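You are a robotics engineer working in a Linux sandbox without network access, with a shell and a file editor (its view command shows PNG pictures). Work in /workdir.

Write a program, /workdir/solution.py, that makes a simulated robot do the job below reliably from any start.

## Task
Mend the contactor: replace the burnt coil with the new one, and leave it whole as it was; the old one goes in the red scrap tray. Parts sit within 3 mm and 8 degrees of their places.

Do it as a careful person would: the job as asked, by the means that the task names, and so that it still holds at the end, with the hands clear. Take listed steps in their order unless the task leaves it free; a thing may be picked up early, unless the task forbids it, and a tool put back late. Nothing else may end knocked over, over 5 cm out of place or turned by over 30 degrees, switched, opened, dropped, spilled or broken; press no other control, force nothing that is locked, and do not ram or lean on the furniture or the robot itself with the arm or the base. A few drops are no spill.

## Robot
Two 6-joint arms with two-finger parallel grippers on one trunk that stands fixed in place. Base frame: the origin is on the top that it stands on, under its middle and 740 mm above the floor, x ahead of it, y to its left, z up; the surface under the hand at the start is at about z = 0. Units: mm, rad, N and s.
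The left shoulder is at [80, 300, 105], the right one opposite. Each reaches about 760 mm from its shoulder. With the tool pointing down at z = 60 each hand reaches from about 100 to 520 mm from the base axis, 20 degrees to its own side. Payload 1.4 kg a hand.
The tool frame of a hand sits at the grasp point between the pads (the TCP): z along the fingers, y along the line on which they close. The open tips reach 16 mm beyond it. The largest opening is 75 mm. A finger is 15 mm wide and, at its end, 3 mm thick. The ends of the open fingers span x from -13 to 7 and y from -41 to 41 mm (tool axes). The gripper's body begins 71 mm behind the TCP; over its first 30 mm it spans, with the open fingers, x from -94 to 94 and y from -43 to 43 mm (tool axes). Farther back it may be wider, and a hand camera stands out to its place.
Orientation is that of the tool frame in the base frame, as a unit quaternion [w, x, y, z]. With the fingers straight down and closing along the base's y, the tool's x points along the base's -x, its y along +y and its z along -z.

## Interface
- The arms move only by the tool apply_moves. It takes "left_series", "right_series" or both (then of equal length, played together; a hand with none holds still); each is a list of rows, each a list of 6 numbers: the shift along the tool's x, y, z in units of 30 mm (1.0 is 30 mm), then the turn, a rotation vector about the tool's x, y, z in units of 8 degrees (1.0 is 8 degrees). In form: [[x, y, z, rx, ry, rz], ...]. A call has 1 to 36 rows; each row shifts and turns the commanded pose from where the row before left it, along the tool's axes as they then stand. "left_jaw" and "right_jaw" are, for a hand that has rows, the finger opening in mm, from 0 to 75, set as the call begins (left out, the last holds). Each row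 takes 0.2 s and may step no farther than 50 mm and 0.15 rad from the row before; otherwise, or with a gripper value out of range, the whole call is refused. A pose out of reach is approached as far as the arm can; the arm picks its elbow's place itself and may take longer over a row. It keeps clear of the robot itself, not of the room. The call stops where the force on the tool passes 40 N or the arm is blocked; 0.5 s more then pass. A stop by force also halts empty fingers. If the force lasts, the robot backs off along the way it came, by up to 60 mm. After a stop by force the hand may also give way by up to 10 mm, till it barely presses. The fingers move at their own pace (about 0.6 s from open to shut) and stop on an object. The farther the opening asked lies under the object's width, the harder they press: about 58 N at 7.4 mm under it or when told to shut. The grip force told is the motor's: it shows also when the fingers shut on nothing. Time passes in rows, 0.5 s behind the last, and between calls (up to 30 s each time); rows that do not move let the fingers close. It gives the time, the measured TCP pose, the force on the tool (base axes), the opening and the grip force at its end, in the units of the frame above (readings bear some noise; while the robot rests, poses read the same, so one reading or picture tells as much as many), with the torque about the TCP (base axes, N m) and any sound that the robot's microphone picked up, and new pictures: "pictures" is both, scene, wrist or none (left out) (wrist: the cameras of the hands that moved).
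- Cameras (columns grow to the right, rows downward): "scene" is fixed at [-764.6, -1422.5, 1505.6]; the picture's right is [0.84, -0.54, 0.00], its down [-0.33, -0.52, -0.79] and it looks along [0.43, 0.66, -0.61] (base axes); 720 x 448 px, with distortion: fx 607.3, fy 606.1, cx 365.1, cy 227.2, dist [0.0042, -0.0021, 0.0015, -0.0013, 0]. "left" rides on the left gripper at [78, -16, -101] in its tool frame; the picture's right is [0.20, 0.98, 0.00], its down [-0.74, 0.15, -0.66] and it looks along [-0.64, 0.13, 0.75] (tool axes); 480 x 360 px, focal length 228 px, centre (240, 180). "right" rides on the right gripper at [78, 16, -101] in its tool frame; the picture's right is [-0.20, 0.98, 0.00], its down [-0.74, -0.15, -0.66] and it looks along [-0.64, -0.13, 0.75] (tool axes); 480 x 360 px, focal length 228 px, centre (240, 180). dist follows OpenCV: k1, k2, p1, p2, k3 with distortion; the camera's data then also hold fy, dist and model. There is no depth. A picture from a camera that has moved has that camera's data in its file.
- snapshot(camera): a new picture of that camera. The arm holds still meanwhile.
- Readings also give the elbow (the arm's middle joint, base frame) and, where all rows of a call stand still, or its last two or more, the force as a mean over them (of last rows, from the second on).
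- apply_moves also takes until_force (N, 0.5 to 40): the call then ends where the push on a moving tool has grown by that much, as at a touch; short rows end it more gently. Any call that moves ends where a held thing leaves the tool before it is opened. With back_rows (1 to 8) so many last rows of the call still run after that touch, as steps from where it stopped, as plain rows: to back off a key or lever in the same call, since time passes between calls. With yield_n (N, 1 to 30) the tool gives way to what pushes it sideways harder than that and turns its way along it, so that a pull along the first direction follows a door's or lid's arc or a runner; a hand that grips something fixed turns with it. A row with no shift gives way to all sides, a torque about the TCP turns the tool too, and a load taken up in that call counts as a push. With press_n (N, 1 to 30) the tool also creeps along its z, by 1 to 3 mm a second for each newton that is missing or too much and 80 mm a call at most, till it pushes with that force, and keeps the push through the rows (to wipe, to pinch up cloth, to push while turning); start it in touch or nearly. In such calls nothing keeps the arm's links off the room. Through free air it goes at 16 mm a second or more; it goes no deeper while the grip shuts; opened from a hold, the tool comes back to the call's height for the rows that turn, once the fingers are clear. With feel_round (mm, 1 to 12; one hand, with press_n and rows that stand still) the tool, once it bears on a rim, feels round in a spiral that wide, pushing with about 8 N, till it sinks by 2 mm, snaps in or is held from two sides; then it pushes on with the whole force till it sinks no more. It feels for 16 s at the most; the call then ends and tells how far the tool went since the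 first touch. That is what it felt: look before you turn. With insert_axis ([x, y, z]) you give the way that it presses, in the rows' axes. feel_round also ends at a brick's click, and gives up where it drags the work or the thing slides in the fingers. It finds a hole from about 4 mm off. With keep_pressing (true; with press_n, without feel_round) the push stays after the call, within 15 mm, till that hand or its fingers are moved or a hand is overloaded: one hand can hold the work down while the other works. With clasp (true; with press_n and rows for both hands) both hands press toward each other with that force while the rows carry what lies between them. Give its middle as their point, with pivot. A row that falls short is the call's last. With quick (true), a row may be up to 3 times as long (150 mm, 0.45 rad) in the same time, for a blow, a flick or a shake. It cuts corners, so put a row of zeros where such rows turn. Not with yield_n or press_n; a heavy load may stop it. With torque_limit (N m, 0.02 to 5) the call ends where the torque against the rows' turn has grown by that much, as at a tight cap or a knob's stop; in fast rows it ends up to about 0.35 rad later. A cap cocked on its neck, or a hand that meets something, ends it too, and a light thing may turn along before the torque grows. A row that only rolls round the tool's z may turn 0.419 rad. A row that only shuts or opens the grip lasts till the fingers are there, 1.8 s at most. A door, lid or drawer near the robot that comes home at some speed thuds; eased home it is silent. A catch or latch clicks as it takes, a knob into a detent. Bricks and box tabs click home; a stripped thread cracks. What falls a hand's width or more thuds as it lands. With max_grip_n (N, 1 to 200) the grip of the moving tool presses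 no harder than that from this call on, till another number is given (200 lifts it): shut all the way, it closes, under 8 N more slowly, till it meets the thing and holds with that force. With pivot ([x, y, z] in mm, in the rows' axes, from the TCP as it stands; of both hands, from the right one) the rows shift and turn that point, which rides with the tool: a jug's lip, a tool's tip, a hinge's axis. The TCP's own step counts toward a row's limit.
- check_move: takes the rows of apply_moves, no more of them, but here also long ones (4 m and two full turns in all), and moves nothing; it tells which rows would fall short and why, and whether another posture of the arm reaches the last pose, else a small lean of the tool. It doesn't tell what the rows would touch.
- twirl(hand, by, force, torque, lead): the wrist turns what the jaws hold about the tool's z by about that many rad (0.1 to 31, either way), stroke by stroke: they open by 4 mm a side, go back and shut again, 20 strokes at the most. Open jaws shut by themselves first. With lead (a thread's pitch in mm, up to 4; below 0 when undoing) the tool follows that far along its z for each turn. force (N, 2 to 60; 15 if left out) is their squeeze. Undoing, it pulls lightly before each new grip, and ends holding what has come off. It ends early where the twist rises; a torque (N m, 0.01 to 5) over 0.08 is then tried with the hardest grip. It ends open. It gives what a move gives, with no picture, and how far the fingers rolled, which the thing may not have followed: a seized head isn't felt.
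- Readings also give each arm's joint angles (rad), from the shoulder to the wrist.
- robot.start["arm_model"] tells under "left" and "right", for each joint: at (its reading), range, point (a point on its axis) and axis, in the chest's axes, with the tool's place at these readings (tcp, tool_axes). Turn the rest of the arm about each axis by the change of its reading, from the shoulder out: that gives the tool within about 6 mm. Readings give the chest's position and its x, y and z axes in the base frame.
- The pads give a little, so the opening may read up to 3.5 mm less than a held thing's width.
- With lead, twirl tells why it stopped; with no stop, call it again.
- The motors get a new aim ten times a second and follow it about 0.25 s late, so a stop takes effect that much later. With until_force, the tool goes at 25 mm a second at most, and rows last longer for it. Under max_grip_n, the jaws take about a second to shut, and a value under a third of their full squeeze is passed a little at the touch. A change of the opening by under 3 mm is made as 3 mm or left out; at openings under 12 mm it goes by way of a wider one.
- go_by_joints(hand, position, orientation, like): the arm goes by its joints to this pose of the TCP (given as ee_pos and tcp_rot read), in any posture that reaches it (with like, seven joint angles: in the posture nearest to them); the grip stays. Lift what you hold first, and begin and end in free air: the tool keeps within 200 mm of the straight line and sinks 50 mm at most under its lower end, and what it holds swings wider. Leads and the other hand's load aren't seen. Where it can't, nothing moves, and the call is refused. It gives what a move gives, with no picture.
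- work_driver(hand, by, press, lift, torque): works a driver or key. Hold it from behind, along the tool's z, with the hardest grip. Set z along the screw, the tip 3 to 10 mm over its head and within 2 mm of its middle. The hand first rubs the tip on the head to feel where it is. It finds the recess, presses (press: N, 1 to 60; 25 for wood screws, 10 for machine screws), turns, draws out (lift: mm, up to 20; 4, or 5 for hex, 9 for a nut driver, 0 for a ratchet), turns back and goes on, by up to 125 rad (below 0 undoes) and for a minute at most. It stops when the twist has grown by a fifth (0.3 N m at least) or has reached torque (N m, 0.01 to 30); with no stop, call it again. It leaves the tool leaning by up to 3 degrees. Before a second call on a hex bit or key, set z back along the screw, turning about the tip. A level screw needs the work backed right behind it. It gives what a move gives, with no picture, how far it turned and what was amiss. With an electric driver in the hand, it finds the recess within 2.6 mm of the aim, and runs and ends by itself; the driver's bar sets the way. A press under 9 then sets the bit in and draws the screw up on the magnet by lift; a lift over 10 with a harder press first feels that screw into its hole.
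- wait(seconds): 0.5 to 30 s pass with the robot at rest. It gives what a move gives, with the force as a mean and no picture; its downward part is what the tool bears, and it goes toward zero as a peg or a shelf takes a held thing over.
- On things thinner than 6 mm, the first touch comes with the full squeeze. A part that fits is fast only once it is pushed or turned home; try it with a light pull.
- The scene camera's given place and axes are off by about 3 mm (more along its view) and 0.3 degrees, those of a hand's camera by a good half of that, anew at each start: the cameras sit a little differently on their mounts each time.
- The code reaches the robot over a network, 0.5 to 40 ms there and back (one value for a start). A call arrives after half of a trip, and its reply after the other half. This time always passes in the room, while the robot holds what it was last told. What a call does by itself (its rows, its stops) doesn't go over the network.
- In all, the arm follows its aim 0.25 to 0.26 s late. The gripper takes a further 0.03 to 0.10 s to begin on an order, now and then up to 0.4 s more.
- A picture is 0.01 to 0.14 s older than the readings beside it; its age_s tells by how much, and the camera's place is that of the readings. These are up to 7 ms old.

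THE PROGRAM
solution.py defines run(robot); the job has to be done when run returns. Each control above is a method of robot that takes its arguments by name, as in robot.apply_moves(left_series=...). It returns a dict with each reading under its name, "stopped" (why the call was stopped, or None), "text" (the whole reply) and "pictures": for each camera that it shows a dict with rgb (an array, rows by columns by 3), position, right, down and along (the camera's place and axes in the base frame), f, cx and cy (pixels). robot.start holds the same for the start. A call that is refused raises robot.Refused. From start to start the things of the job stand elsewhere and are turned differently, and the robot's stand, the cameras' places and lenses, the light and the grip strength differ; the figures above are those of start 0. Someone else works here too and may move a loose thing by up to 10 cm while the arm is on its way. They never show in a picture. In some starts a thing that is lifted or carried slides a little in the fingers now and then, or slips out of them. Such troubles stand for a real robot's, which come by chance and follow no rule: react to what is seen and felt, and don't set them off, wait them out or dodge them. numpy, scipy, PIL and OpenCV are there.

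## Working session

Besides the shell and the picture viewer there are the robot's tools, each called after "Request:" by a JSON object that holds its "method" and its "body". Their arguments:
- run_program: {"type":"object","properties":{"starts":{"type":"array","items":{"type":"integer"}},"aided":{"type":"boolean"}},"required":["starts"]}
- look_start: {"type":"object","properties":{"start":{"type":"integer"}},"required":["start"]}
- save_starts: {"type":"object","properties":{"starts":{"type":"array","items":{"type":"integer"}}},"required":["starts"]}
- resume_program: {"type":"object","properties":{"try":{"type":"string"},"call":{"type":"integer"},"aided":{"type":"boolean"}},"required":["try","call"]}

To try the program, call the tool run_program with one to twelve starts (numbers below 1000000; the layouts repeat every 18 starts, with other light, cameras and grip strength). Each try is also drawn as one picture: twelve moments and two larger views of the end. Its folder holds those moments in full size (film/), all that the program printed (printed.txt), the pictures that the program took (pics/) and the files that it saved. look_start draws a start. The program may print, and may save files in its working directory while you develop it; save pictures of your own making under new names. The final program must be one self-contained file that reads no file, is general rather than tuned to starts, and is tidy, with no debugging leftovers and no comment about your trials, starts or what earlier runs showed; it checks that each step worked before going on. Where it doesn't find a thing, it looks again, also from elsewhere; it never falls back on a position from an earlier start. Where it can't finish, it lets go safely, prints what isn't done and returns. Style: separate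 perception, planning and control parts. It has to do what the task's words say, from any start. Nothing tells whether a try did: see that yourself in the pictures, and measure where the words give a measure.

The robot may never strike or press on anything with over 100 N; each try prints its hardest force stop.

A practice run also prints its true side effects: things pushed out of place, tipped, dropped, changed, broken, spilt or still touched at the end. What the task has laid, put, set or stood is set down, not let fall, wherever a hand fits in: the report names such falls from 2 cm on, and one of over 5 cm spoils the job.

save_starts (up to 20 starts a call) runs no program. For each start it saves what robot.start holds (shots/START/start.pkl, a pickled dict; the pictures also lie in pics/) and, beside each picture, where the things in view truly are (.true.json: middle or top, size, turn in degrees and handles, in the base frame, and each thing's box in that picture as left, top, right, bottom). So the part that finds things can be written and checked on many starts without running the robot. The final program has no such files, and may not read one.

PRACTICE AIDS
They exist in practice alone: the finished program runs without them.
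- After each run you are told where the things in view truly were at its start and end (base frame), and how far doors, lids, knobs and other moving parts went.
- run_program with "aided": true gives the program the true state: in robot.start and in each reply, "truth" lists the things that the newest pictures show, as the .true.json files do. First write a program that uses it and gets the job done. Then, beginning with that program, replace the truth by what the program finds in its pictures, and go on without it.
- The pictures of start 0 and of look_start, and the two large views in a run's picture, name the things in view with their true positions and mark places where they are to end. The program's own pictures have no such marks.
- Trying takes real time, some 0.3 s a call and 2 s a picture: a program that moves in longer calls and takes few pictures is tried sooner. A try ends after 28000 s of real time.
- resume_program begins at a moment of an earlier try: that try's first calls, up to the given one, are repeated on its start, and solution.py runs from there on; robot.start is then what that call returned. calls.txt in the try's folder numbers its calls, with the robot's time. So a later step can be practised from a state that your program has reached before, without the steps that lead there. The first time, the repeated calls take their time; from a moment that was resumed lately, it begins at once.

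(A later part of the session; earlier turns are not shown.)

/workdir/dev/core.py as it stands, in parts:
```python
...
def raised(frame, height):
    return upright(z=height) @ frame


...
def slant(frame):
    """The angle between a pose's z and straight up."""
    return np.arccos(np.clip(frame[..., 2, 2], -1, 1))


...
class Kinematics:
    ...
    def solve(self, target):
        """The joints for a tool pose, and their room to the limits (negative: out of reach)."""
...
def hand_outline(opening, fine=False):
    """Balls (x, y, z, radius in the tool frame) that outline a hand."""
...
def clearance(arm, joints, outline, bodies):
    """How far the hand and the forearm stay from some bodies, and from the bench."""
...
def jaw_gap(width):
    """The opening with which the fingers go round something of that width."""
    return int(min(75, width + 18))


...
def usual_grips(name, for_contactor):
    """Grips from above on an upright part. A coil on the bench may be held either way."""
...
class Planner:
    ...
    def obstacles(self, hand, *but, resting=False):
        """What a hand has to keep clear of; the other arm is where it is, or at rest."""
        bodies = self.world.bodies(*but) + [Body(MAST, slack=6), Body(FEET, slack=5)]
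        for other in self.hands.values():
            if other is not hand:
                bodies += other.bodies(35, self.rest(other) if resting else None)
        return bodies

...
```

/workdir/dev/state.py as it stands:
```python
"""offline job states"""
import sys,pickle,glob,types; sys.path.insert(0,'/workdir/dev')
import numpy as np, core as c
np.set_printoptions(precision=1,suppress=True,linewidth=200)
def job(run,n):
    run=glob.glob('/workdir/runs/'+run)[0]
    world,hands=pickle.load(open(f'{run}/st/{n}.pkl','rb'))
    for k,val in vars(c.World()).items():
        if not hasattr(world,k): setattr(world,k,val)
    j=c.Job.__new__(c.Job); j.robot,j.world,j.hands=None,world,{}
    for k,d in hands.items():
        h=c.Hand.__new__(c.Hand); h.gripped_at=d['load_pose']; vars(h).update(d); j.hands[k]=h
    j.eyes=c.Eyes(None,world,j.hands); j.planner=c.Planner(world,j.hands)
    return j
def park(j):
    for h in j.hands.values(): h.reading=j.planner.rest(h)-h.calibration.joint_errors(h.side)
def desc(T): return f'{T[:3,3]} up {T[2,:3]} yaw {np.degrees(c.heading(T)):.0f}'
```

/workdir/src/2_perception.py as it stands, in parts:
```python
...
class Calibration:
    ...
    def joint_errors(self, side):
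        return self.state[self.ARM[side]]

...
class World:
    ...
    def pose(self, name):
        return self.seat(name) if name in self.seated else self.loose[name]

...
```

Request:
{"method": "run_program", "body": {"starts": [0,3,4,5,6,7,8,10,13,14,15,17], "aided": true}}

```text
start 0: the program ran to its end; ended at 786 s after 487 calls; force stops 0; side effects: none; picture: runs/023_start0/film.png
truly, at the start (base frame, mm): new coil middle [80.0, 145.0, 15.0], turned 36.0 degrees; contactor cover middle [300.0, 50.0, 70.0], turned -90.0 degrees; red scrap tray top [320.0, -220.0, 3.0], turned -90.0 degrees; red scrap tray middle [320.0, -220.0, 20.0], turned -90.0 degrees; contactor leaflet middle [512.0, -45.0, 133.0], turned -89.0 degrees; parts box middle [620.0, -420.0, 25.0], turned -96.0 degrees
truly, at the end (base frame, mm): contact carrier middle [299.0, 50.0, 91.0], turned -90.0 degrees; contactor cover middle [300.0, 50.0, 70.0], turned -90.0 degrees; burnt coil middle [323.0, -220.0, 18.0], turned 0.0 degrees; red scrap tray top [320.0, -220.0, 3.0], turned -90.0 degrees; red scrap tray middle [320.0, -220.0, 20.0], turned -90.0 degrees
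Trouble: the fingers met something on their way round the new coil.
Trouble: the new coil does not go into its seat.
Done: the new coil is in, the contactor is whole, the burnt coil is in the scrap tray.
calls 487 time 786 cpu 122

start 3: the program ran to its end; ended at 536 s after 335 calls; force stops 0; side effects: none; picture: runs/023_start3/film.png
truly, at the start (base frame, mm): new coil middle [231.0, 180.0, 15.0], turned -43.0 degrees; contact carrier middle [300.0, 50.0, 91.0], turned -90.0 degrees; contactor cover middle [300.0, 50.0, 70.0], turned -90.0 degrees; red scrap tray top [320.0, -220.0, 3.0], turned -90.0 degrees; red scrap tray middle [320.0, -220.0, 20.0], turned -90.0 degrees; parts box middle [620.0, -420.0, 25.0], turned -96.0 degrees; contactor leaflet middle [535.0, -32.0, 133.0], turned -86.0 degrees
truly, at the end (base frame, mm): contact carrier middle [300.0, 50.0, 91.0], turned -90.0 degrees; contactor cover middle [300.0, 50.0, 70.0], turned -90.0 degrees; burnt coil middle [323.0, -219.0, 18.0], turned 0.0 degrees; red scrap tray top [320.0, -220.0, 3.0], turned -90.0 degrees; red scrap tray middle [320.0, -220.0, 20.0], turned -90.0 degrees; parts box middle [620.0, -420.0, 25.0], turned -96.0 degrees
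Done: the new coil is in, the contactor is whole, the burnt coil is in the scrap tray.
calls 335 time 536 cpu 93

start 4: the program ran to its end; ended at 633 s after 334 calls; force stops 0; side effects: none; picture: runs/023_start4/film.png
truly, at the start (base frame, mm): new coil middle [272.0, 71.0, 15.0], turned 152.0 degrees; contact carrier middle [250.0, -100.0, 91.0], turned -90.0 degrees; contactor cover middle [250.0, -100.0, 70.0], turned -90.0 degrees; red scrap tray top [270.0, -370.0, 3.0], turned -90.0 degrees; red scrap tray middle [270.0, -370.0, 20.0], turned -90.0 degrees; contactor leaflet middle [497.0, -126.0, 133.0], turned -89.0 degrees; parts box middle [570.0, -570.0, 25.0], turned -96.0 degrees
truly, at the end (base frame, mm): 
Trouble: the armature slipped out of the fingers.
Trouble: the fingers met something on their way round the armature.
Trouble: the fingers met something on their way round the armature.
Trouble: the burnt coil slipped out of the fingers.
Trouble: the burnt coil slipped out of the fingers.
Trouble: the fingers did not close on the burnt coil.
Trouble: no hand can take the burnt coil to the scrap tray.
Trouble: no hand can take the burnt coil to the scrap tray.
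Trouble: no hand can take the burnt coil to the scrap tray.
Trouble: no hand can take the burnt coil to the scrap tray.
Trouble: no hand can take the burnt coil to the scrap tray.
Trouble: no hand can take the burnt coil to the scrap tray.
Trouble: no hand can take the burnt coil to the scrap tray.
Trouble: no hand can take the burnt coil to the scrap tray.
Trouble: no hand can take the burnt coil to the scrap tray.
Trouble: no hand can take the burnt coil to the scrap tray.
Not done: burnt coil to the scrap tray; new coil to the contactor; armature to the contactor; contact carrier to the contactor; cover to the contactor
calls 334 time 633 cpu 147

start 5: the program ran to its end; ended at 385 s after 218 calls; force stops 0; side effects: none; picture: runs/023_start5/film.png
truly, at the start (base frame, mm): new coil middle [231.0, -16.0, 15.0], turned 168.0 degrees; contactor cover middle [300.0, -150.0, 70.0], turned -90.0 degrees; red scrap tray top [320.0, -420.0, 3.0], turned -90.0 degrees; red scrap tray middle [320.0, -420.0, 20.0], turned -90.0 degrees; contactor leaflet middle [529.0, -67.0, 133.0], turned -84.0 degrees; parts box middle [620.0, -620.0, 25.0], turned -96.0 degrees
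truly, at the end (base frame, mm): new coil middle [299.0, -150.0, 46.0], turned 90.0 degrees; contactor cover middle [300.0, -150.0, 70.0], turned -90.0 degrees; burnt coil middle [316.0, -420.0, 18.0], turned -180.0 degrees; red scrap tray top [320.0, -420.0, 3.0], turned -90.0 degrees; red scrap tray middle [320.0, -420.0, 20.0], turned -90.0 degrees
Done: the new coil is in, the contactor is whole, the burnt coil is in the scrap tray.
calls 218 time 385 cpu 70

start 6: the program ran to its end; ended at 401 s after 225 calls; force stops 0; side effects: none; picture: runs/023_start6/film.png
truly, at the start (base frame, mm): new coil middle [230.0, 217.0, 15.0], turned -135.0 degrees; contact carrier middle [300.0, 50.0, 91.0], turned -90.0 degrees; contactor cover middle [300.0, 50.0, 70.0], turned -90.0 degrees; red scrap tray top [320.0, -220.0, 3.0], turned -90.0 degrees; red scrap tray middle [320.0, -220.0, 20.0], turned -90.0 degrees; parts box middle [620.0, -420.0, 25.0], turned -96.0 degrees; contactor leaflet middle [543.0, 8.0, 133.0], turned -84.0 degrees
truly, at the end (base frame, mm): contact carrier middle [300.0, 51.0, 91.0], turned -90.0 degrees; contactor cover middle [300.0, 50.0, 70.0], turned -90.0 degrees; burnt coil middle [320.0, -219.0, 18.0], turned 0.0 degrees; red scrap tray top [320.0, -220.0, 3.0], turned -90.0 degrees; red scrap tray middle [320.0, -220.0, 20.0], turned -90.0 degrees; parts box middle [620.0, -420.0, 25.0], turned -96.0 degrees
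Done: the new coil is in, the contactor is whole, the burnt coil is in the scrap tray.
calls 225 time 401 cpu 74

start 7: the program ran to its end; ended at 396 s after 185 calls; force stops 0; side effects: none; picture: runs/023_start7/film.png
truly, at the start (base frame, mm): new coil middle [20.0, 88.0, 15.0], turned -23.0 degrees; contact carrier middle [200.0, -50.0, 91.0], turned -90.0 degrees; contactor cover middle [200.0, -50.0, 70.0], turned -90.0 degrees; red scrap tray top [220.0, -320.0, 3.0], turned -90.0 degrees; red scrap tray middle [220.0, -320.0, 20.0], turned -90.0 degrees; contactor leaflet middle [461.0, -98.0, 133.0], turned -93.0 degrees; parts box middle [520.0, -520.0, 25.0], turned -96.0 degrees; spray bottle middle [730.0, 50.0, 255.0], turned 90.0 degrees; duct cover middle [820.0, 300.0, 123.0], turned 90.0 degrees
truly, at the end (base frame, mm): new coil middle [20.0, 88.0, 15.0], turned -23.0 degrees; steel armature middle [349.0, 218.0, 12.0], turned -120.0 degrees; contact carrier middle [263.0, -199.0, 20.0], turned -61.0 degrees; contactor cover middle [228.0, 130.0, 44.0], turned -30.0 degrees; burnt coil middle [218.0, -320.0, 18.0], turned 180.0 degrees; red scrap tray top [220.0, -320.0, 3.0], turned -90.0 degrees; red scrap tray middle [220.0, -320.0, 20.0], turned -90.0 degrees; parts box middle [520.0, -520.0, 25.0], turned -96.0 degrees; contactor leaflet middle [461.0, -98.0, 133.0], turned -93.0 degrees
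Trouble: the left arm cannot go where it should.
Trouble: the left arm cannot go where it should.
Trouble: the left arm cannot go where it should.
Trouble: the left arm cannot go where it should.
Trouble: no hand can take the new coil to the contactor.
Trouble: no hand can take the new coil to the contactor.
Trouble: no hand can take the new coil to the contactor.
Trouble: no hand can take the new coil to the contactor.
Trouble: no hand can take the new coil to the contactor.
Trouble: no hand can take the new coil to the contactor.
Trouble: no hand can take the new coil to the contactor.
Trouble: no hand can take the new coil to the contactor.
Trouble: no hand can take the new coil to the contactor.
Trouble: no hand can take the new coil to the contactor.
Trouble: no hand can take the new coil to the contactor.
Trouble: no hand can take the new coil to the contactor.
Not done: new coil to the contactor; armature to the contactor; contact carrier to the contactor; cover to the contactor
calls 185 time 396 cpu 88

start 8: the program ran to its end; ended at 553 s after 373 calls; force stops 0; side effects: none; picture: runs/023_start8/film.png
truly, at the start (base frame, mm): new coil middle [114.0, -54.0, 15.0], turned 103.0 degrees; contact carrier middle [247.0, -106.0, 91.0], turned -45.0 degrees; contactor cover middle [247.0, -106.0, 70.0], turned -45.0 degrees; red scrap tray top [453.0, -283.0, 3.0], turned -45.0 degrees; red scrap tray middle [453.0, -283.0, 20.0], turned -45.0 degrees; spray bottle middle [552.0, 339.0, 255.0], turned 135.0 degrees; duct cover middle [438.0, 580.0, 123.0], turned 135.0 degrees; contactor leaflet middle [467.0, 36.0, 133.0], turned -43.0 degrees; spray bottle trigger middle [577.0, 313.0, 345.0], turned to -0.0 degrees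 (shut 0.0, open 20.0); parts box middle [806.0, -212.0, 25.0], turned -51.0 degrees
truly, at the end (base frame, mm): new coil middle [247.0, -107.0, 46.0], turned 135.0 degrees; contact carrier middle [246.0, -107.0, 91.0], turned -45.0 degrees; contactor cover middle [247.0, -106.0, 70.0], turned -45.0 degrees; burnt coil middle [448.0, -287.0, 18.0], turned -135.0 degrees; red scrap tray top [453.0, -283.0, 3.0], turned -45.0 degrees; duct cover middle [438.0, 580.0, 123.0], turned 135.0 degrees; red scrap tray middle [453.0, -283.0, 20.0], turned -45.0 degrees; spray bottle middle [552.0, 339.0, 255.0], turned 135.0 degrees; spray bottle trigger middle [577.0, 313.0, 345.0], turned to -0.0 degrees (shut 0.0, open 20.0)
truly, parts that move: spray bottle trigger turns from 0 (shut) to 20 (open) degrees: -0 at the start, -0 to -0 on the way, -0 at the end
Done: the new coil is in, the contactor is whole, the burnt coil is in the scrap tray.
calls 373 time 553 cpu 113

start 10: the program ran to its end; ended at 410 s after 219 calls; force stops 0; side effects: none; picture: runs/023_start10/film.png
truly, at the start (base frame, mm): new coil middle [280.0, 196.0, 15.0], turned 151.0 degrees; contactor cover middle [300.0, 50.0, 70.0], turned -90.0 degrees; red scrap tray middle [320.0, -220.0, 20.0], turned -90.0 degrees; contactor leaflet middle [557.0, 70.0, 133.0], turned -94.0 degrees; parts box middle [620.0, -420.0, 25.0], turned -96.0 degrees
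truly, at the end (base frame, mm): contact carrier middle [300.0, 50.0, 91.0], turned -90.0 degrees; contactor cover middle [300.0, 50.0, 70.0], turned -90.0 degrees; burnt coil middle [323.0, -219.0, 18.0], turned -1.0 degrees; red scrap tray top [320.0, -220.0, 3.0], turned -90.0 degrees; red scrap tray middle [320.0, -220.0, 20.0], turned -90.0 degrees
Done: the new coil is in, the contactor is whole, the burnt coil is in the scrap tray.
calls 219 time 410 cpu 68

start 13: the program ran to its end; ended at 391 s after 217 calls; force stops 0; side effects: none; picture: runs/023_start13/film.png
truly, at the start (base frame, mm): new coil middle [333.0, 207.0, 15.0], turned -149.0 degrees; contact carrier middle [300.0, 50.0, 91.0], turned -90.0 degrees; contactor cover middle [300.0, 50.0, 70.0], turned -90.0 degrees; red scrap tray middle [320.0, -220.0, 20.0], turned -90.0 degrees; contactor leaflet middle [540.0, 126.0, 133.0], turned -100.0 degrees; parts box middle [620.0, -420.0, 25.0], turned -96.0 degrees
truly, at the end (base frame, mm): contact carrier middle [300.0, 50.0, 91.0], turned -90.0 degrees; contactor cover middle [300.0, 50.0, 70.0], turned -90.0 degrees; burnt coil middle [318.0, -191.0, 18.0], turned -2.0 degrees; red scrap tray top [324.0, -220.0, 3.0], turned -90.0 degrees; red scrap tray middle [324.0, -220.0, 20.0], turned -90.0 degrees; contactor leaflet middle [540.0, 126.0, 133.0], turned -100.0 degrees
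Done: the new coil is in, the contactor is whole, the burnt coil is in the scrap tray.
calls 217 time 391 cpu 71

start 14: the program ran to its end; ended at 569 s after 303 calls; force stops 0; side effects: none; picture: runs/023_start14/film.png
truly, at the start (base frame, mm): new coil middle [55.0, -72.0, 15.0], turned 133.0 degrees; contact carrier middle [283.0, -71.0, 91.0], turned -45.0 degrees; contactor cover middle [283.0, -71.0, 70.0], turned -45.0 degrees; red scrap tray top [488.0, -247.0, 3.0], turned -45.0 degrees; red scrap tray middle [488.0, -247.0, 20.0], turned -45.0 degrees; contactor leaflet middle [468.0, 84.0, 133.0], turned -44.0 degrees; duct cover middle [474.0, 615.0, 123.0], turned 135.0 degrees; insulated screwdriver middle [799.0, 332.0, 133.0], turned 147.0 degrees
truly, at the end (base frame, mm): new coil middle [283.0, -70.0, 46.0], turned -45.0 degrees; steel armature middle [282.0, -71.0, 67.0], turned -45.0 degrees; contact carrier middle [283.0, -71.0, 91.0], turned 135.0 degrees; contactor cover middle [283.0, -71.0, 70.0], turned -45.0 degrees; burnt coil middle [488.0, -249.0, 18.0], turned -135.0 degrees; red scrap tray top [488.0, -247.0, 3.0], turned -45.0 degrees; duct cover middle [474.0, 615.0, 123.0], turned 135.0 degrees; red scrap tray middle [488.0, -247.0, 20.0], turned -45.0 degrees; contactor leaflet middle [468.0, 84.0, 133.0], turned -44.0 degrees
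Trouble: the contact carrier slipped out of the fingers.
Trouble: the armature does not show where it should.
Trouble: the contact carrier slipped out of the fingers.
Done: the new coil is in, the contactor is whole, the burnt coil is in the scrap tray.
calls 303 time 569 cpu 119

start 15: the program ran to its end; ended at 374 s after 201 calls; force stops 0; side effects: none; picture: runs/023_start15/film.png
truly, at the start (base frame, mm): new coil middle [134.0, -40.0, 15.0], turned 139.0 degrees; contactor cover middle [200.0, -200.0, 70.0], turned -90.0 degrees; red scrap tray top [220.0, -470.0, 3.0], turned -90.0 degrees; contactor leaflet middle [432.0, -140.0, 133.0], turned -94.0 degrees; red scrap tray middle [220.0, -470.0, 20.0], turned -90.0 degrees; parts box middle [520.0, -670.0, 25.0], turned -96.0 degrees; duct cover middle [820.0, 150.0, 123.0], turned 90.0 degrees
truly, at the end (base frame, mm): new coil middle [201.0, -201.0, 46.0], turned 90.0 degrees; contactor cover middle [200.0, -200.0, 70.0], turned -90.0 degrees; burnt coil middle [217.0, -471.0, 18.0], turned -180.0 degrees; red scrap tray top [220.0, -470.0, 3.0], turned -90.0 degrees; red scrap tray middle [220.0, -470.0, 20.0], turned -90.0 degrees; contactor leaflet middle [432.0, -140.0, 133.0], turned -94.0 degrees; parts box middle [520.0, -670.0, 25.0], turned -96.0 degrees
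Done: the new coil is in, the contactor is whole, the burnt coil is in the scrap tray.
calls 201 time 374 cpu 67

start 17: the program ran to its end; ended at 469 s after 270 calls; force stops 0; side effects: none; picture: runs/023_start17/film.png
truly, at the start (base frame, mm): new coil middle [109.0, 67.0, 15.0], turned 179.0 degrees; contact carrier middle [212.0, -71.0, 91.0], turned -45.0 degrees; contactor cover middle [212.0, -71.0, 70.0], turned -45.0 degrees; red scrap tray top [417.0, -247.0, 3.0], turned -45.0 degrees; red scrap tray middle [417.0, -247.0, 20.0], turned -45.0 degrees; spray bottle middle [516.0, 375.0, 255.0], turned 135.0 degrees; contactor leaflet middle [448.0, 49.0, 133.0], turned -46.0 degrees; spray bottle trigger middle [542.0, 349.0, 345.0], turned to -0.0 degrees (shut 0.0, open 20.0); duct cover middle [403.0, 615.0, 123.0], turned 135.0 degrees; parts box middle [771.0, -177.0, 25.0], turned -51.0 degrees
truly, at the end (base frame, mm): steel armature middle [212.0, -70.0, 67.0], turned -45.0 degrees; contactor cover middle [212.0, -71.0, 70.0], turned -45.0 degrees; burnt coil middle [417.0, -250.0, 18.0], turned -135.0 degrees; red scrap tray top [417.0, -247.0, 3.0], turned -45.0 degrees; red scrap tray middle [417.0, -247.0, 20.0], turned -45.0 degrees; spray bottle middle [516.0, 375.0, 255.0], turned 135.0 degrees; spray bottle trigger middle [542.0, 349.0, 345.0], turned to -0.0 degrees (shut 0.0, open 20.0)
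truly, parts that move: spray bottle trigger turns from 0 (shut) to 20 (open) degrees: -0 at the start, -0 to -0 on the way, -0 at the end
Done: the new coil is in, the contactor is whole, the burnt coil is in the scrap tray.
calls 270 time 469 cpu 78
```

```bash
cd /workdir && grep -E "TROUBLE|> bring|> hunt|transfers|plan cost|NOT feas" runs/023_start7/log.txt | sed -E 's/ +/ /g' | cut -c1-170 | tail -n +14 | head -70; dev/ar 023_start7 1 4 4
```

```text
[ 74 t 152.0] transfers ['burnt coil', 'scrap tray'] 11 plans 0.2s
[ 74 t 152.0] plan cost 4.9 right w46 grip-tilt 15 scrap tray target [ 221.99 -321.93 1.18] yaw -89.6 tilt 0.4
[ 74 t 152.0] plan cost 5.2 right w46 grip-tilt 10 scrap tray target [ 221.99 -321.93 1.18] yaw -89.6 tilt 0.4
[ 93 t 192.8] > bring new coil contactor
[ 93 t 192.8] transfers ['new coil', 'contactor'] 2 plans 3.4s
[ 93 t 192.8] plan cost 20.3 right w38 grip-tilt 12 bench target [110.69 128.31 0. ] yaw 30.0 tilt 0.0
[ 93 t 192.8] plan cost 23.3 right w38 grip-tilt 12 bench target [ 170.69 -171.69 0. ] yaw 0.0 tilt 0.0
[ 98 t 210.3] transfers ['new coil', 'contactor'] 3 plans 0.1s
[ 98 t 210.3] plan cost 27.4 right w38 grip-tilt 35 bench target [110.69 127.4 1.41] yaw -0.0 tilt 3.5
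[ 98 t 210.3] plan cost 30.3 right w38 grip-tilt 5 bench target [ 170.69 -171.69 0. ] yaw 90.0 tilt 0.0
[ 99 t 210.3] NOT feasible
[100 t 210.3] NOT feasible
[100 t 210.3] transfers ['new coil', 'contactor'] 2 plans 0.1s
[100 t 210.3] plan cost 30.3 right w38 grip-tilt 5 bench target [ 170.69 -171.69 0. ] yaw 90.0 tilt 0.0
[100 t 210.3] plan cost 32.7 right w38 grip-tilt 5 bench target [110.69 128.31 0. ] yaw 90.0 tilt 0.0
[101 t 210.3] NOT feasible
[102 t 210.3] NOT feasible
[102 t 210.3] transfers ['new coil', 'contactor'] 7 plans 1.0s
[102 t 210.3] plan cost 22.2 left w38 grip-tilt 36 bench target [230.69 249.49 1.81] yaw 180.0 tilt 4.5
[102 t 210.3] plan cost 23.3 left w38 grip-tilt 30 bench target [230.69 248.31 0. ] yaw 150.0 tilt 0.0
[109 t 233.6] TROUBLE Trouble('the left arm cannot go where it should')
[112 t 238.4] > hunt new coil
[120 t 252.4] > bring new coil contactor
[120 t 252.4] transfers ['new coil', 'contactor'] 7 plans 0.8s
[120 t 252.4] plan cost 22.9 left w38 grip-tilt 36 bench target [230.71 249.47 1.81] yaw 180.0 tilt 4.5
[120 t 252.4] plan cost 25.8 right w38 grip-tilt 42 bench target [110.71 125.55 4.2 ] yaw -0.0 tilt 10.5
[126 t 274.9] TROUBLE Trouble('the left arm cannot go where it should')
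[129 t 279.7] > hunt new coil
[137 t 295.6] > bring new coil contactor
[137 t 295.6] transfers ['new coil', 'contactor'] 7 plans 0.9s
[137 t 295.6] plan cost 23.5 left w38 grip-tilt 36 bench target [230.06 250.03 1.81] yaw 180.0 tilt 4.5
[137 t 295.6] plan cost 24.7 right w38 grip-tilt 36 bench target [110.06 127.67 1.81] yaw -0.0 tilt 4.5
[143 t 317.8] TROUBLE Trouble('the left arm cannot go where it should')
[145 t 319.9] TROUBLE Trouble('the left arm cannot go where it should')
[148 t 324.7] > hunt new coil
[156 t 339.1] > bring new coil contactor
[156 t 339.1] transfers ['new coil', 'contactor'] 2 plans 0.8s
[156 t 339.1] plan cost 30.3 right w38 grip-tilt 6 bench target [110.03 128.84 0. ] yaw -90.0 tilt 0.0
[156 t 339.1] plan cost 31.1 right w38 grip-tilt 6 bench target [ 170.03 -171.16 0. ] yaw 180.0 tilt 0.0
[157 t 339.1] NOT feasible
[158 t 339.1] NOT feasible
[158 t 339.1] transfers ['new coil', 'contactor'] 0 plans 0.8s
[158 t 339.1] TROUBLE Trouble('no hand can take the new coil to the contactor')
[160 t 348.7] > bring new coil contactor
[160 t 348.7] transfers ['new coil', 'contactor'] 0 plans 0.7s
[160 t 348.7] TROUBLE Trouble('no hand can take the new coil to the contactor')
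[162 t 352.1] > bring new coil contactor
[162 t 352.1] transfers ['new coil', 'contactor'] 0 plans 0.8s
[162 t 352.1] TROUBLE Trouble('no hand can take the new coil to the contactor')
[164 t 355.6] > bring new coil contactor
[164 t 355.6] transfers ['new coil', 'contactor'] 0 plans 0.8s
[164 t 355.6] TROUBLE Trouble('no hand can take the new coil to the contactor')
[166 t 359.1] > bring new coil contactor
[166 t 359.1] transfers ['new coil', 'contactor'] 0 plans 0.8s
[166 t 359.1] TROUBLE Trouble('no hand can take the new coil to the contactor')
[168 t 362.6] > bring new coil contactor
[168 t 362.6] transfers ['new coil', 'contactor'] 0 plans 0.9s
[168 t 362.6] TROUBLE Trouble('no hand can take the new coil to the contactor')
[170 t 366.2] > bring new coil contactor
[170 t 366.2] transfers ['new coil', 'contactor'] 0 plans 0.8s
[170 t 366.2] TROUBLE Trouble('no hand can take the new coil to the contactor')
[172 t 369.7] > bring new coil contactor
[172 t 369.7] transfers ['new coil', 'contactor'] 0 plans 0.7s
[172 t 369.7] TROUBLE Trouble('no hand can take the new coil to the contactor')
[174 t 373.1] > bring new coil contactor
[174 t 373.1] transfers ['new coil', 'contactor'] 0 plans 0.9s
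[174 t 373.1] TROUBLE Trouble('no hand can take the new coil to the contactor')
[176 t 376.6] > bring new coil contactor
[176 t 376.6] transfers ['new coil', 'contactor'] 0 plans 0.8s
[176 t 376.6] TROUBLE Trouble('no hand can take the new coil to the contactor')
[105] move left 4r d=[0. 0. 0.] {'left_jaw': 56.0} -> [209.2 407.5 187. ] F[ 0.4 -1.3 -1.3] w56.4 g0.0 
[106] move left 24r d=[ 12.63 -384.86 193.71] -> [37.6 83. 74.6] F[-0.9 1.6 0.1] w56.4 g0.1 
[107] locate new coil standing r24 merit 5.3 score 1.83 q 0.69 n 166 [18.83 85.02 3. ] yaw 66.8 tilt 0.1 up [-0. 0. 1.] ERR [-1.4 -0.7 3.1] yaw -0.4 0.5s
[108] move left 4r d=[ 6.5 -1.6 7.6] -> [31.5 80.6 74.2] F[ 1. -0.8 0.7] w56.4 g0.0 
[109] move left 13r d=[-25.08 -0.19 36.5 ] uf6 -> [31.7 80.4 60.8] F[-0.1 0. 0.8] w56.4 g0.1 REACH
[109] TROUBLE Trouble('the left arm cannot go where it should')
[109] > recover
[110] move left 4r d=[-0.61 -0.4 -0.91] -> [32.2 80.3 60.2] F[-0.5 -2.1 0.4] w56.4 g0.0 
[111] move left 8r d=[ 30.33 0.89 -46.95] -> [ 32.9 80.4 109.6] F[-0.4 0. -0.5] w56.4 g0.1 
[112] move right 4r d=[-0.06 -0.46 -0.94] -> [ 212.8 -402.9 183.3] F[0. 0.3 0.3] w56.0 g0.1 
[112] > hunt new coil
[112] > look_round 0
[113] move left 20r d=[ -70.87 361.13 -207.04] -> [209.1 404.5 188.9] F[2.5 0. 0.8] w56.4 g0.1 
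```

```bash
cd /workdir && grep -E "TROUBLE|> bring|> hunt|transfers|plan cost|NOT feas|locate" runs/023_start4/log.txt | sed -E 's/ +/ /g' | cut -c1-190 | head -120
```

```text
[ 0 t 0.0] locate leaflet standing r329 merit 6.6 score 2.47 q 0.74 n 379 [ 495.17 -125.98 -5.98] yaw 2.0 tilt 1.5 up [-0.02 -0.01 1. ] ERR [ 0.5 2. -5.5] yaw 1.0 2.3s
[ 5 t 9.2] locate contactor standing r379 merit 6.5 score 4.85 q 0.72 n 368 [244.34 -98.42 -6.16] yaw 0.3 tilt 0.2 up [-0. 0. 1.] 3.9s
[ 5 t 9.2] locate leaflet standing r329 merit 6.1 score 3.65 q 0.66 n 368 [ 499.76 -118.97 0.02] yaw 1.7 tilt 0.3 up [-0. 0. 1.] ERR [1.4 3. 0.5] yaw 0.2 2.0s
[ 5 t 9.2] locate scrap tray standing r419 merit 6.6 score 2.30 q 0.91 n 107 [ 271.17 -368.59 0.11] yaw 0.4 tilt 0.1 up [-0. -0. 1.] ERR [-2.5 0.1 0.1] yaw -0.2 1.9s
[ 5 t 9.2] locate new coil standing r419 merit 4.7 score 2.55 q 0.51 n 76 [267.49 70.93 -0.31] yaw -118.6 tilt 0.1 up [-0. 0. 1.] ERR [-4. -1.4 -0.2] yaw -1.2 1.4s
[ 5 t 9.2] > bring cover bench
[ 5 t 9.2] transfers ['cover', 'bench'] 4 plans 0.1s
[ 5 t 9.2] plan cost 10.0 left w58 grip-tilt 40 bench target [365.48 204.42 7.38] yaw -30.0 tilt 8.5
[ 5 t 9.2] plan cost 12.0 right w58 grip-tilt 35 bench target [279.77 198.85 3.04] yaw 60.0 tilt 3.5
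[ 41 t 90.1] locate cover standing r24 merit 6.4 score 1.53 q 0.91 n 245 [383.24 196.25 -1.89] yaw -30.7 tilt 0.5 up [0. 0.01 1. ] ERR [ 1.9 7.5 -1.8] yaw -0.4 0.9s
[ 41 t 90.1] > bring contact carrier bench
[ 41 t 90.1] transfers ['contact carrier', 'bench'] 8 plans 0.2s
[ 41 t 90.1] plan cost 4.8 right w36 grip-tilt 15 bench target [ 309.62 -249.08 0. ] yaw 0.0 tilt 0.0
[ 41 t 90.1] plan cost 7.0 right w36 grip-tilt 35 bench target [ 308.45 -249.08 2.07] yaw 0.0 tilt 3.5
[ 64 t 132.9] locate contact carrier standing r24 merit 5.3 score 1.29 q 0.72 n 326 [ 311.99 -250.08 2.68] yaw -0.3 tilt 0.2 up [ 0. -0. 1.] ERR [-1. -1.7 1.9] yaw -0.2 0.9s
[ 64 t 132.9] > bring armature bench
[ 64 t 132.9] transfers ['armature', 'bench'] 7 plans 0.1s
[ 64 t 132.9] plan cost 11.0 right w20 grip-tilt 15 bench target [193.49 172.69 0. ] yaw 60.0 tilt 0.0
[ 64 t 132.9] plan cost 12.3 right w20 grip-tilt 15 bench target [163.49 82.69 0. ] yaw 60.0 tilt 0.0
[ 75 t 152.3] TROUBLE Trouble('the armature slipped out of the fingers')
[ 78 t 156.8] > hunt armature
[ 86 t 172.6] locate armature fallen r228 merit 5.7 score 3.43 q 0.62 n 192 [317.44 -8.92 5.59] yaw 111.7 tilt 10.1 up [-0.17 0.05 0.98] ERR [ 1.3 -0.8 -0.1] yaw 0.6 4.2s
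[ 86 t 172.6] > bring armature bench
[ 86 t 172.6] transfers ['armature', 'bench'] 8 plans 2.0s
[ 86 t 172.6] plan cost 15.7 left w20 grip-tilt 15 bench target [222.72 202.69 0. ] yaw 90.0 tilt 0.0
[ 86 t 172.6] plan cost 15.9 left w20 grip-tilt 5 bench target [222.72 202.69 0. ] yaw 90.0 tilt 0.0
[ 90 t 184.8] locate armature fallen r29 merit 4.6 score 1.41 q 0.64 n 158 [315.73 -9.02 2.9 ] yaw 112.9 tilt 17.3 up [-0.3 0.02 0.95] ERR [-0.6 -0.1 -3.1] yaw 1.7 1.1s
[ 90 t 184.8] transfers ['armature', 'bench'] 8 plans 0.7s
[ 90 t 184.8] plan cost 16.5 left w20 grip-tilt 0 bench target [222.13 203.01 0. ] yaw 90.0 tilt 0.0
[ 90 t 184.8] plan cost 17.1 right w20 grip-tilt 35 bench target [191.78 202.41 1.78] yaw 60.0 tilt 3.5
[ 93 t 189.3] locate armature fallen r29 merit 4.8 score 1.69 q 0.64 n 137 [316.25 -7.38 2.91] yaw -67.2 tilt 7.0 up [ 0.12 -0.02 0.99] ERR [ 0.8 -0.5 -2.7] yaw 1.6 1.0s
[ 93 t 189.3] transfers ['armature', 'bench'] 8 plans 0.7s
[ 93 t 189.3] plan cost 16.7 right w20 grip-tilt 25 bench target [192.02 203.13 0. ] yaw 60.0 tilt 0.0
[ 93 t 189.3] plan cost 16.9 right w20 grip-tilt 35 bench target [191.67 202.52 1.78] yaw 60.0 tilt 3.5
[ 98 t 203.5] locate armature fallen r29 merit 4.4 score 1.78 q 0.53 n 142 [324.44 3.06 10.82] yaw -69.6 tilt 88.6 up [0.13 0.99 0.02] ERR [-1.4 4.6 -5.9] yaw -0.9 1.0s
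[ 98 t 203.5] transfers ['armature', 'bench'] 8 plans 0.4s
[ 98 t 203.5] plan cost 28.4 left w58 grip-tilt 54 bench target [224.3 206.95 3.82] yaw 150.0 tilt 22.5
[ 98 t 203.5] plan cost 29.7 left w58 grip-tilt 60 bench target [224.32 206.99 3.86] yaw 150.0 tilt 22.7
[103 t 217.7] locate armature fallen r29 merit 5.0 score 1.65 q 0.64 n 188 [313.61 -2.13 26.53] yaw 112.5 tilt 9.3 up [-0.16 0. -0.99] ERR [-0.8 1.6 -1.8] yaw 1.2 0.9s
[103 t 217.7] transfers ['armature', 'bench'] 16 plans 0.7s
[103 t 217.7] plan cost 62.0 left w58 grip-tilt 144 bench target [227.42 212.35 18.04] yaw 150.0 tilt 67.5
[103 t 217.7] plan cost 62.7 left w58 grip-tilt 150 bench target [227.24 212.03 19.3 ] yaw 150.0 tilt 63.2
[105 t 217.7] locate armature fallen r29 merit 5.2 score 1.84 q 0.65 n 188 [313.65 -2.12 26.48] yaw 112.5 tilt 9.3 up [-0.16 -0. -0.99] ERR [-0.8 1.6 -1.9] yaw 1.2 1.0s
[135 t 270.5] locate armature fallen r29 merit 5.4 score 2.01 q 0.71 n 129 [232.35 216.07 6.11] yaw -29.9 tilt 89.6 up [-0.01 1. 0.01] ERR [-7.6 5. -3.8] yaw -0.2 0.6s
[135 t 270.5] > bring armature bench
[135 t 270.5] transfers ['armature', 'bench'] 8 plans 0.3s
[135 t 270.5] plan cost 29.1 left w58 grip-tilt 48 bench target [221.48 206.83 2.84] yaw 180.0 tilt 16.5
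[135 t 270.5] plan cost 29.6 left w58 grip-tilt 60 bench target [249.26 207.41 3.86] yaw -150.0 tilt 22.7
[138 t 280.0] locate armature fallen r29 merit 4.6 score 2.04 q 0.55 n 110 [240.6 207.65 10.17] yaw -29.6 tilt 90.0 up [0.01 1. 0. ] ERR [ 0.5 -3.6 0.2] yaw 0.1 0.7s
[138 t 280.0] transfers ['armature', 'bench'] 8 plans 0.3s
[138 t 280.0] plan cost 29.5 left w58 grip-tilt 48 bench target [221.48 206.83 2.84] yaw 180.0 tilt 16.5
[138 t 280.0] plan cost 29.6 left w58 grip-tilt 60 bench target [249.26 207.41 3.86] yaw -150.0 tilt 22.7
[141 t 283.8] locate armature fallen r29 merit 4.7 score 2.13 q 0.51 n 152 [241.17 210.04 9.36] yaw -29.3 tilt 89.9 up [-0. 1. -0.] ERR [ 1.2 -1.3 -0.7] yaw 0.3 0.6s
[148 t 295.2] TROUBLE Trouble('the fingers met something on their way round the armature')
[151 t 300.4] > hunt armature
[158 t 311.1] locate armature fallen r228 merit 5.2 score 2.87 q 0.50 n 242 [241.64 217.14 6.71] yaw -29.3 tilt 89.4 up [-0.01 1. -0.01] ERR [ 0.5 6.4 -3.4] yaw 0.4 2.5s
[158 t 311.1] > bring armature bench
[158 t 311.1] transfers ['armature', 'bench'] 8 plans 0.3s
[158 t 311.1] plan cost 29.4 left w58 grip-tilt 48 bench target [222.02 206.3 2.84] yaw 180.0 tilt 16.5
[158 t 311.1] plan cost 30.2 left w58 grip-tilt 60 bench target [249.81 206.88 3.86] yaw -150.0 tilt 22.7
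[161 t 321.6] locate armature fallen r29 merit 4.8 score 2.26 q 0.56 n 103 [237.86 207.89 11.05] yaw -30.7 tilt 89.6 up [ 0. 1. -0.01] ERR [-3.7 -2.7 1. ] yaw -0.9 0.8s
[161 t 321.6] transfers ['armature', 'bench'] 8 plans 0.4s
[161 t 321.6] plan cost 29.3 left w58 grip-tilt 48 bench target [222.02 206.3 2.84] yaw 180.0 tilt 16.5
[161 t 321.6] plan cost 29.9 left w58 grip-tilt 60 bench target [249.81 206.88 3.86] yaw -150.0 tilt 22.7
[163 t 321.6] locate armature fallen r29 merit 5.5 score 2.18 q 0.69 n 112 [238.69 208.67 8.92] yaw 150.5 tilt 87.2 up [-0.02 -1. -0.05] ERR [-2.6 -2. -1.6] yaw 0.3 0.8s
[171 t 335.7] TROUBLE Trouble('the fingers met something on their way round the armature')
[174 t 340.8] > hunt armature
[181 t 350.2] locate armature fallen r228 merit 5.1 score 3.39 q 0.48 n 264 [239.2 213.06 9.74] yaw -29.1 tilt 89.9 up [-0. 1. -0.] ERR [-1.9 2.3 -0.3] yaw 0.6 2.9s
[181 t 350.2] > bring armature bench
[181 t 350.2] transfers ['armature', 'bench'] 8 plans 0.3s
[181 t 350.2] plan cost 29.8 left w58 grip-tilt 60 bench target [249.73 206.88 3.86] yaw -150.0 tilt 22.7
[181 t 350.2] plan cost 31.0 left w58 grip-tilt 48 bench target [221.95 206.3 2.84] yaw 180.0 tilt 16.5
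[184 t 358.5] locate armature fallen r29 merit 5.4 score 2.29 q 0.66 n 118 [238.89 207.72 11.23] yaw -30.3 tilt 89.8 up [-0. 1. -0.] ERR [-2.6 -2.9 1.2] yaw -0.5 0.7s
[208 t 396.3] locate armature fallen r29 merit 4.0 score 1.14 q 0.54 n 213 [255.16 205.59 0.46] yaw -152.3 tilt 0.6 up [-0. -0.01 1. ] ERR [-1.2 3.3 -0. ] yaw 0.4 0.7s
[208 t 396.3] > bring burnt coil scrap tray
[208 t 396.3] transfers ['burnt coil', 'scrap tray'] 9 plans 0.2s
[208 t 396.3] plan cost 2.3 right w46 grip-tilt 10 scrap tray target [ 271.17 -368.59 3.11] yaw -89.6 tilt 0.1
[208 t 396.3] plan cost 2.7 right w46 grip-tilt 15 scrap tray target [ 271.17 -368.59 3.11] yaw -89.6 tilt 0.1
[219 t 418.0] TROUBLE Trouble('the burnt coil slipped out of the fingers')
[222 t 423.1] > hunt burnt coil
[230 t 432.7] locate burnt coil fallen r231 merit 6.3 score 2.96 q 0.70 n 284 [251.91 -95.59 31.13] yaw 0.5 tilt 0.4 up [-0.01 0. 1. ] ERR [-0.6 0.2 0.2] yaw 0.2 5.6s
[230 t 432.7] > bring burnt coil bench
[230 t 432.7] transfers ['burnt coil', 'bench'] 8 plans 3.6s
[230 t 432.7] plan cost 14.3 right w46 grip-tilt 5 bench target [ 192.61 -245.81 0. ] yaw 90.0 tilt 0.0
[230 t 432.7] plan cost 14.9 right w46 grip-tilt 5 bench target [132.61 114.19 0. ] yaw 60.0 tilt 0.0
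[234 t 449.6] locate burnt coil fallen r33 merit 4.5 score 1.08 q 0.67 n 192 [252.25 -94.85 32.39] yaw 1.1 tilt 1.3 up [-0. 0.02 1. ] ERR [-0.4 0.8 1.5] yaw 0.8 1.6s
[250 t 478.3] locate burnt coil fallen r33 merit 5.9 score 2.03 q 0.74 n 204 [ 192.07 -247.2 1.21] yaw 90.4 tilt 0.1 up [0. 0. 1.] ERR [-0.5 -2.2 1.3] yaw 0.2 0.7s
[250 t 478.3] > bring burnt coil scrap tray
[250 t 478.3] transfers ['burnt coil', 'scrap tray'] 10 plans 0.1s
[250 t 478.3] plan cost 8.2 right w46 grip-tilt 5 scrap tray target [ 271.17 -368.59 3.11] yaw -89.6 tilt 0.1
[250 t 478.3] plan cost 8.8 right w46 grip-tilt 20 scrap tray target [ 271.17 -368.59 3.11] yaw -89.6 tilt 0.1
[252 t 478.3] locate burnt coil fallen r33 merit 5.8 score 1.93 q 0.74 n 206 [ 191.82 -247.31 1.32] yaw 90.6 tilt 0.5 up [0. 0.01 1. ] ERR [-0.5 -2.4 1.4] yaw 0.3 0.7s
[258 t 492.3] TROUBLE Trouble('the burnt coil slipped out of the fingers')
[261 t 497.3] > hunt burnt coil
[270 t 511.5] locate burnt coil fallen r231 merit 6.0 score 3.36 q 0.67 n 200 [ 137.35 -224.55 0.07] yaw -63.0 tilt 0.3 up [ 0. -0. 1.] ERR [-0.3 -0.5 0.1] yaw 0.8 5.6s
[270 t 511.5] > bring burnt coil scrap tray
[270 t 511.5] transfers ['burnt coil', 'scrap tray'] 4 plans 1.1s
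[270 t 511.5] plan cost 29.5 right w46 grip-tilt 6 bench target [ 191.89 -245.47 0. ] yaw 90.0 tilt 0.0
[270 t 511.5] plan cost 30.2 right w46 grip-tilt 6 bench target [131.89 114.53 0. ] yaw 180.0 tilt 0.0
[272 t 526.3] NOT feasible
[273 t 526.3] NOT feasible
[273 t 526.3] transfers ['burnt coil', 'scrap tray'] 4 plans 1.1s
[273 t 526.3] plan cost 35.0 right w38 grip-tilt 30 bench target [ 191.89 -245.47 0. ] yaw 0.0 tilt 0.0
[273 t 526.3] plan cost 35.2 right w38 grip-tilt 30 bench target [131.89 114.53 0. ] yaw 60.0 tilt 0.0
[277 t 532.7] locate burnt coil fallen r33 merit 5.1 score 1.83 q 0.67 n 140 [ 153.53 -214.45 25.63] yaw -63.5 tilt 89.5 up [0. 1. 0.01] ERR [ 2.4 2.8 10.8] yaw 0.3 0.6s
[277 t 532.7] transfers ['burnt coil', 'scrap tray'] 12 plans 1.4s
[277 t 532.7] plan cost 46.2 right w30 grip-tilt 90 bench target [161.89 9.45 23.1 ] yaw 0.0 tilt 90.0
[277 t 532.7] plan cost 46.2 right w30 grip-tilt 90 bench target [131.89 129.6 23.1 ] yaw 180.0 tilt 90.0
[278 t 532.7] NOT feasible
[279 t 532.7] NOT feasible
[279 t 532.7] transfers ['burnt coil', 'scrap tray'] 12 plans 1.3s
[279 t 532.7] plan cost 48.7 right w30 grip-tilt 90 bench target [161.89 9.45 23.1 ] yaw 0.0 tilt 90.0
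[279 t 532.7] plan cost 49.2 right w30 grip-tilt 90 bench target [131.89 129.6 23.1 ] yaw 180.0 tilt 90.0
[280 t 532.7] NOT feasible
[281 t 532.7] NOT feasible
[281 t 532.7] transfers ['burnt coil', 'scrap tray'] 12 plans 1.4s
[281 t 532.7] plan cost 48.4 right w30 grip-tilt 90 bench target [161.89 9.45 23.1 ] yaw 0.0 tilt 90.0
[281 t 532.7] plan cost 49.2 right w30 grip-tilt 90 bench target [146.97 114.53 27.99] yaw 90.0 tilt 90.0
[282 t 532.7] NOT feasible
[283 t 532.7] NOT feasible
```

```bash
cd /workdir/dev && cat > t.py <<'EOF'
from state import *
j=job('023_start7',120); park(j); w=j.world; name='new coil'
fr=w.pose(name); print(desc(fr)); 
for h in j.hands.values():
    print(h.side,np.degrees(h.calibration.joint_errors(h.side)))
    for g in c.usual_grips(name,False):
        tool=fr@g.pose
        q,room=h.arm.solve(np.array([tool,c.raised(tool,58)]))
        if room.min()<0: continue
        bodies=j.planner.obstacles(h,name,resting=True)
        ol=c.hand_outline(c.jaw_gap(g.width))
        cl=[c.clearance(h.arm,q,ol,[b])[0].min() for b in bodies]
        print(g.width,'tilt %.0f'%np.degrees(np.pi-c.slant(tool)),'x',tool[:3,0],'room',np.degrees(room),'q',np.degrees(q[0]).round(),'clear',np.array(cl).round())
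EOF
python t.py; grep -E "check" ../runs/023_start7/log.txt | cut -c1-330 | head; grep -E "check" ../runs/023_start4/log.txt | cut -c1-330 | head -5; sed -n 1,60p ../runs/022_start7/printed.txt | cut -c1-150
```

```text
[23.2 89.2  2.4] up [0. 0. 1.] yaw 67
left [-1.1  1.2 -0.2  0.9 -2.2 -2. ]
right [-0.  -0.1 -0.4  0.5  1.4  1.9]
46 tilt 0 x [-0.4 -0.9 -0. ] room [23.5 11.1] q [93. 37. 78. 64. 90. 26.] clear [272.  76. 216. 172. 214. 226.  59. -39.  35.  -0.  68.]
46 tilt 5 x [-0.4 -0.9 -0.1] room [30.1 17.8] q [93. 33. 84. 58. 92. 27.] clear [276.  76. 211. 178. 215. 235.  60. -49.  40.   9.  83.]
46 tilt 10 x [-0.4 -0.9 -0.2] room [36.6 24.2] q [94. 29. 91. 51. 95. 28.] clear [276.  75. 216. 185. 220. 227.  59. -50.  44.  18.  99.]
46 tilt 15 x [-0.4 -0.9 -0.3] room [43.  30.6] q [95. 25. 96. 45. 97. 28.] clear [276.  74. 220. 192. 219. 230.  58. -44.  48.  29. 116.]
46 tilt 20 x [-0.4 -0.9 -0.3] room [49.4 36.9] q [ 97.  21. 102.  39. 100.  28.] clear [276.  73. 221. 199. 205. 232.  56. -42.  52.  39. 134.]
46 tilt 25 x [-0.4 -0.8 -0.4] room [55.9 43.2] q [ 98.  18. 108.  32. 103.  29.] clear [276.  72. 207. 208. 203. 227.  54. -40.  55.  46. 149.]
46 tilt 30 x [-0.3 -0.8 -0.5] room [61.8 49.5] q [ 99.  15. 113.  26. 106.  29.] clear [276.  71. 196. 216. 200. 210.  54. -37.  61.  53. 153.]
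46 tilt 35 x [-0.3 -0.7 -0.6] room [56.6 56. ] q [100.  12. 118.  19. 109.  29.] clear [276.  71. 191. 225. 195. 202.  55. -38.  67.  53. 156.]
46 tilt 40 x [-0.3 -0.7 -0.6] room [51.6 60.1] q [102.  10. 123.  12. 112.  28.] clear [276.  74. 185. 234. 188. 195.  56. -39.  73.  53. 161.]
38 tilt 0 x [ 0.9 -0.4 -0. ] room [25.8 13.6] q [101.  34.  84.  62.  90. -56.] clear [265.  45. 223. 212. 212. 233.  49.  -1.  36. -22.  80.]
38 tilt 5 x [ 0.9 -0.4 -0.1] room [29.4 17.1] q [ 99.  31.  87.  59.  86. -57.] clear [255.  44. 213. 211. 217. 228.  45.  -1.  40.  -7.  89.]
38 tilt 10 x [ 0.9 -0.4 -0.2] room [32.8 20.5] q [ 97.  29.  91.  55.  82. -59.] clear [244.  43. 217. 210. 221. 227.  42.  -2.  44.   8.  99.]
38 tilt 15 x [ 0.9 -0.4 -0.3] room [36.1 23.7] q [ 95.  26.  94.  52.  77. -60.] clear [234.  42. 219. 210. 223. 230.  39.  -4.  48.  23. 109.]
38 tilt 20 x [ 0.9 -0.4 -0.3] room [39.2 26.8] q [ 93.  24.  97.  49.  72. -62.] clear [224.  41. 220. 209. 219. 231.  36.  -2.  52.  38. 119.]
38 tilt 25 x [ 0.8 -0.4 -0.4] room [42.3 29.8] q [ 91.  23. 100.  46.  68. -63.] clear [215.  41. 216. 208. 211. 231.  34.  -1.  55.  53. 129.]
38 tilt 30 x [ 0.8 -0.3 -0.5] room [45.3 32.8] q [ 89.  21. 103.  43.  63. -64.] clear [206.  40. 204. 207. 204. 230.  32.   0.  57.  61. 139.]
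38 tilt 35 x [ 0.8 -0.3 -0.6] room [48.2 35.7] q [ 87.  20. 105.  40.  58. -65.] clear [197.  39. 195. 207. 199. 228.  21.   3.  59.  63. 144.]
38 tilt 40 x [ 0.7 -0.3 -0.6] room [50.5 38.5] q [ 85.  20. 108.  37.  52. -66.] clear [190.  39. 190. 206. 195. 226.  10.   2.  60.  66. 149.]
38 tilt 0 x [-0.9  0.4  0. ] room [5.1 5.1] q [ 89.  25.  98.  57.  90. 113.] clear [254.  43. 218. 205. 220. 228.  51.   0.  56.  52. 123.]
38 tilt 5 x [-0.9  0.4 -0.1] room [2.9 2.9] q [ 92.  26.  94.  61.  95. 115.] clear [262.  50. 218. 206. 222. 229.  55.   5.  52.  40. 113.]
38 tilt 10 x [-0.9  0.4 -0.2] room [0.6 0.6] q [ 94.  28.  91.  65.  99. 117.] clear [271.  57. 217. 207. 221. 228.  64.   5.  52.  24. 102.]
[ 27 t  61.7]      > check_spot cover
[ 47 t  98.5]      > check_spot contact carrier
[ 66 t 138.6]      > check_spot armature
[ 99 t 210.3]            check right hand would fall short: row 11 (row 11: the arm would meet the robot's body; short by 18.0 mm and 0.0 rad; another posture of the arm reaches the last pose)
[100 t 210.3]            check right hand would fall short: row 11 (row 11: the arm would meet the robot's body; short by 18.0 mm and 0.0 rad; another posture of the arm reaches the last pose)
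[101 t 210.3]            check right hand would fall short: row 11 (row 11: the arm would meet the robot's body; short by 28.0 mm and 0.0 rad; another posture of the arm reaches the last pose)
[102 t 210.3]            check right hand would fall short: row 11 (row 11: the arm would meet the robot's body; short by 28.0 mm and 0.0 rad; another posture of the arm reaches the last pose)
[157 t 339.1]            check right hand would fall short: row 11 (row 11: the arm would meet the robot's body; short by 24.0 mm and 0.0 rad; another posture of the arm reaches the last pose)
[158 t 339.1]            check right hand would fall short: row 11 (row 11: the arm would meet the robot's body; short by 24.0 mm and 0.0 rad; another posture of the arm reaches the last pose)
[ 30 t  69.8]      > check_spot cover
[ 55 t 117.6]      > check_spot contact carrier
[123 t 253.2]      > check_spot armature
[197 t 380.7]      > check_spot armature
[243 t 467.6]      > check_spot burnt coil
86 440
```

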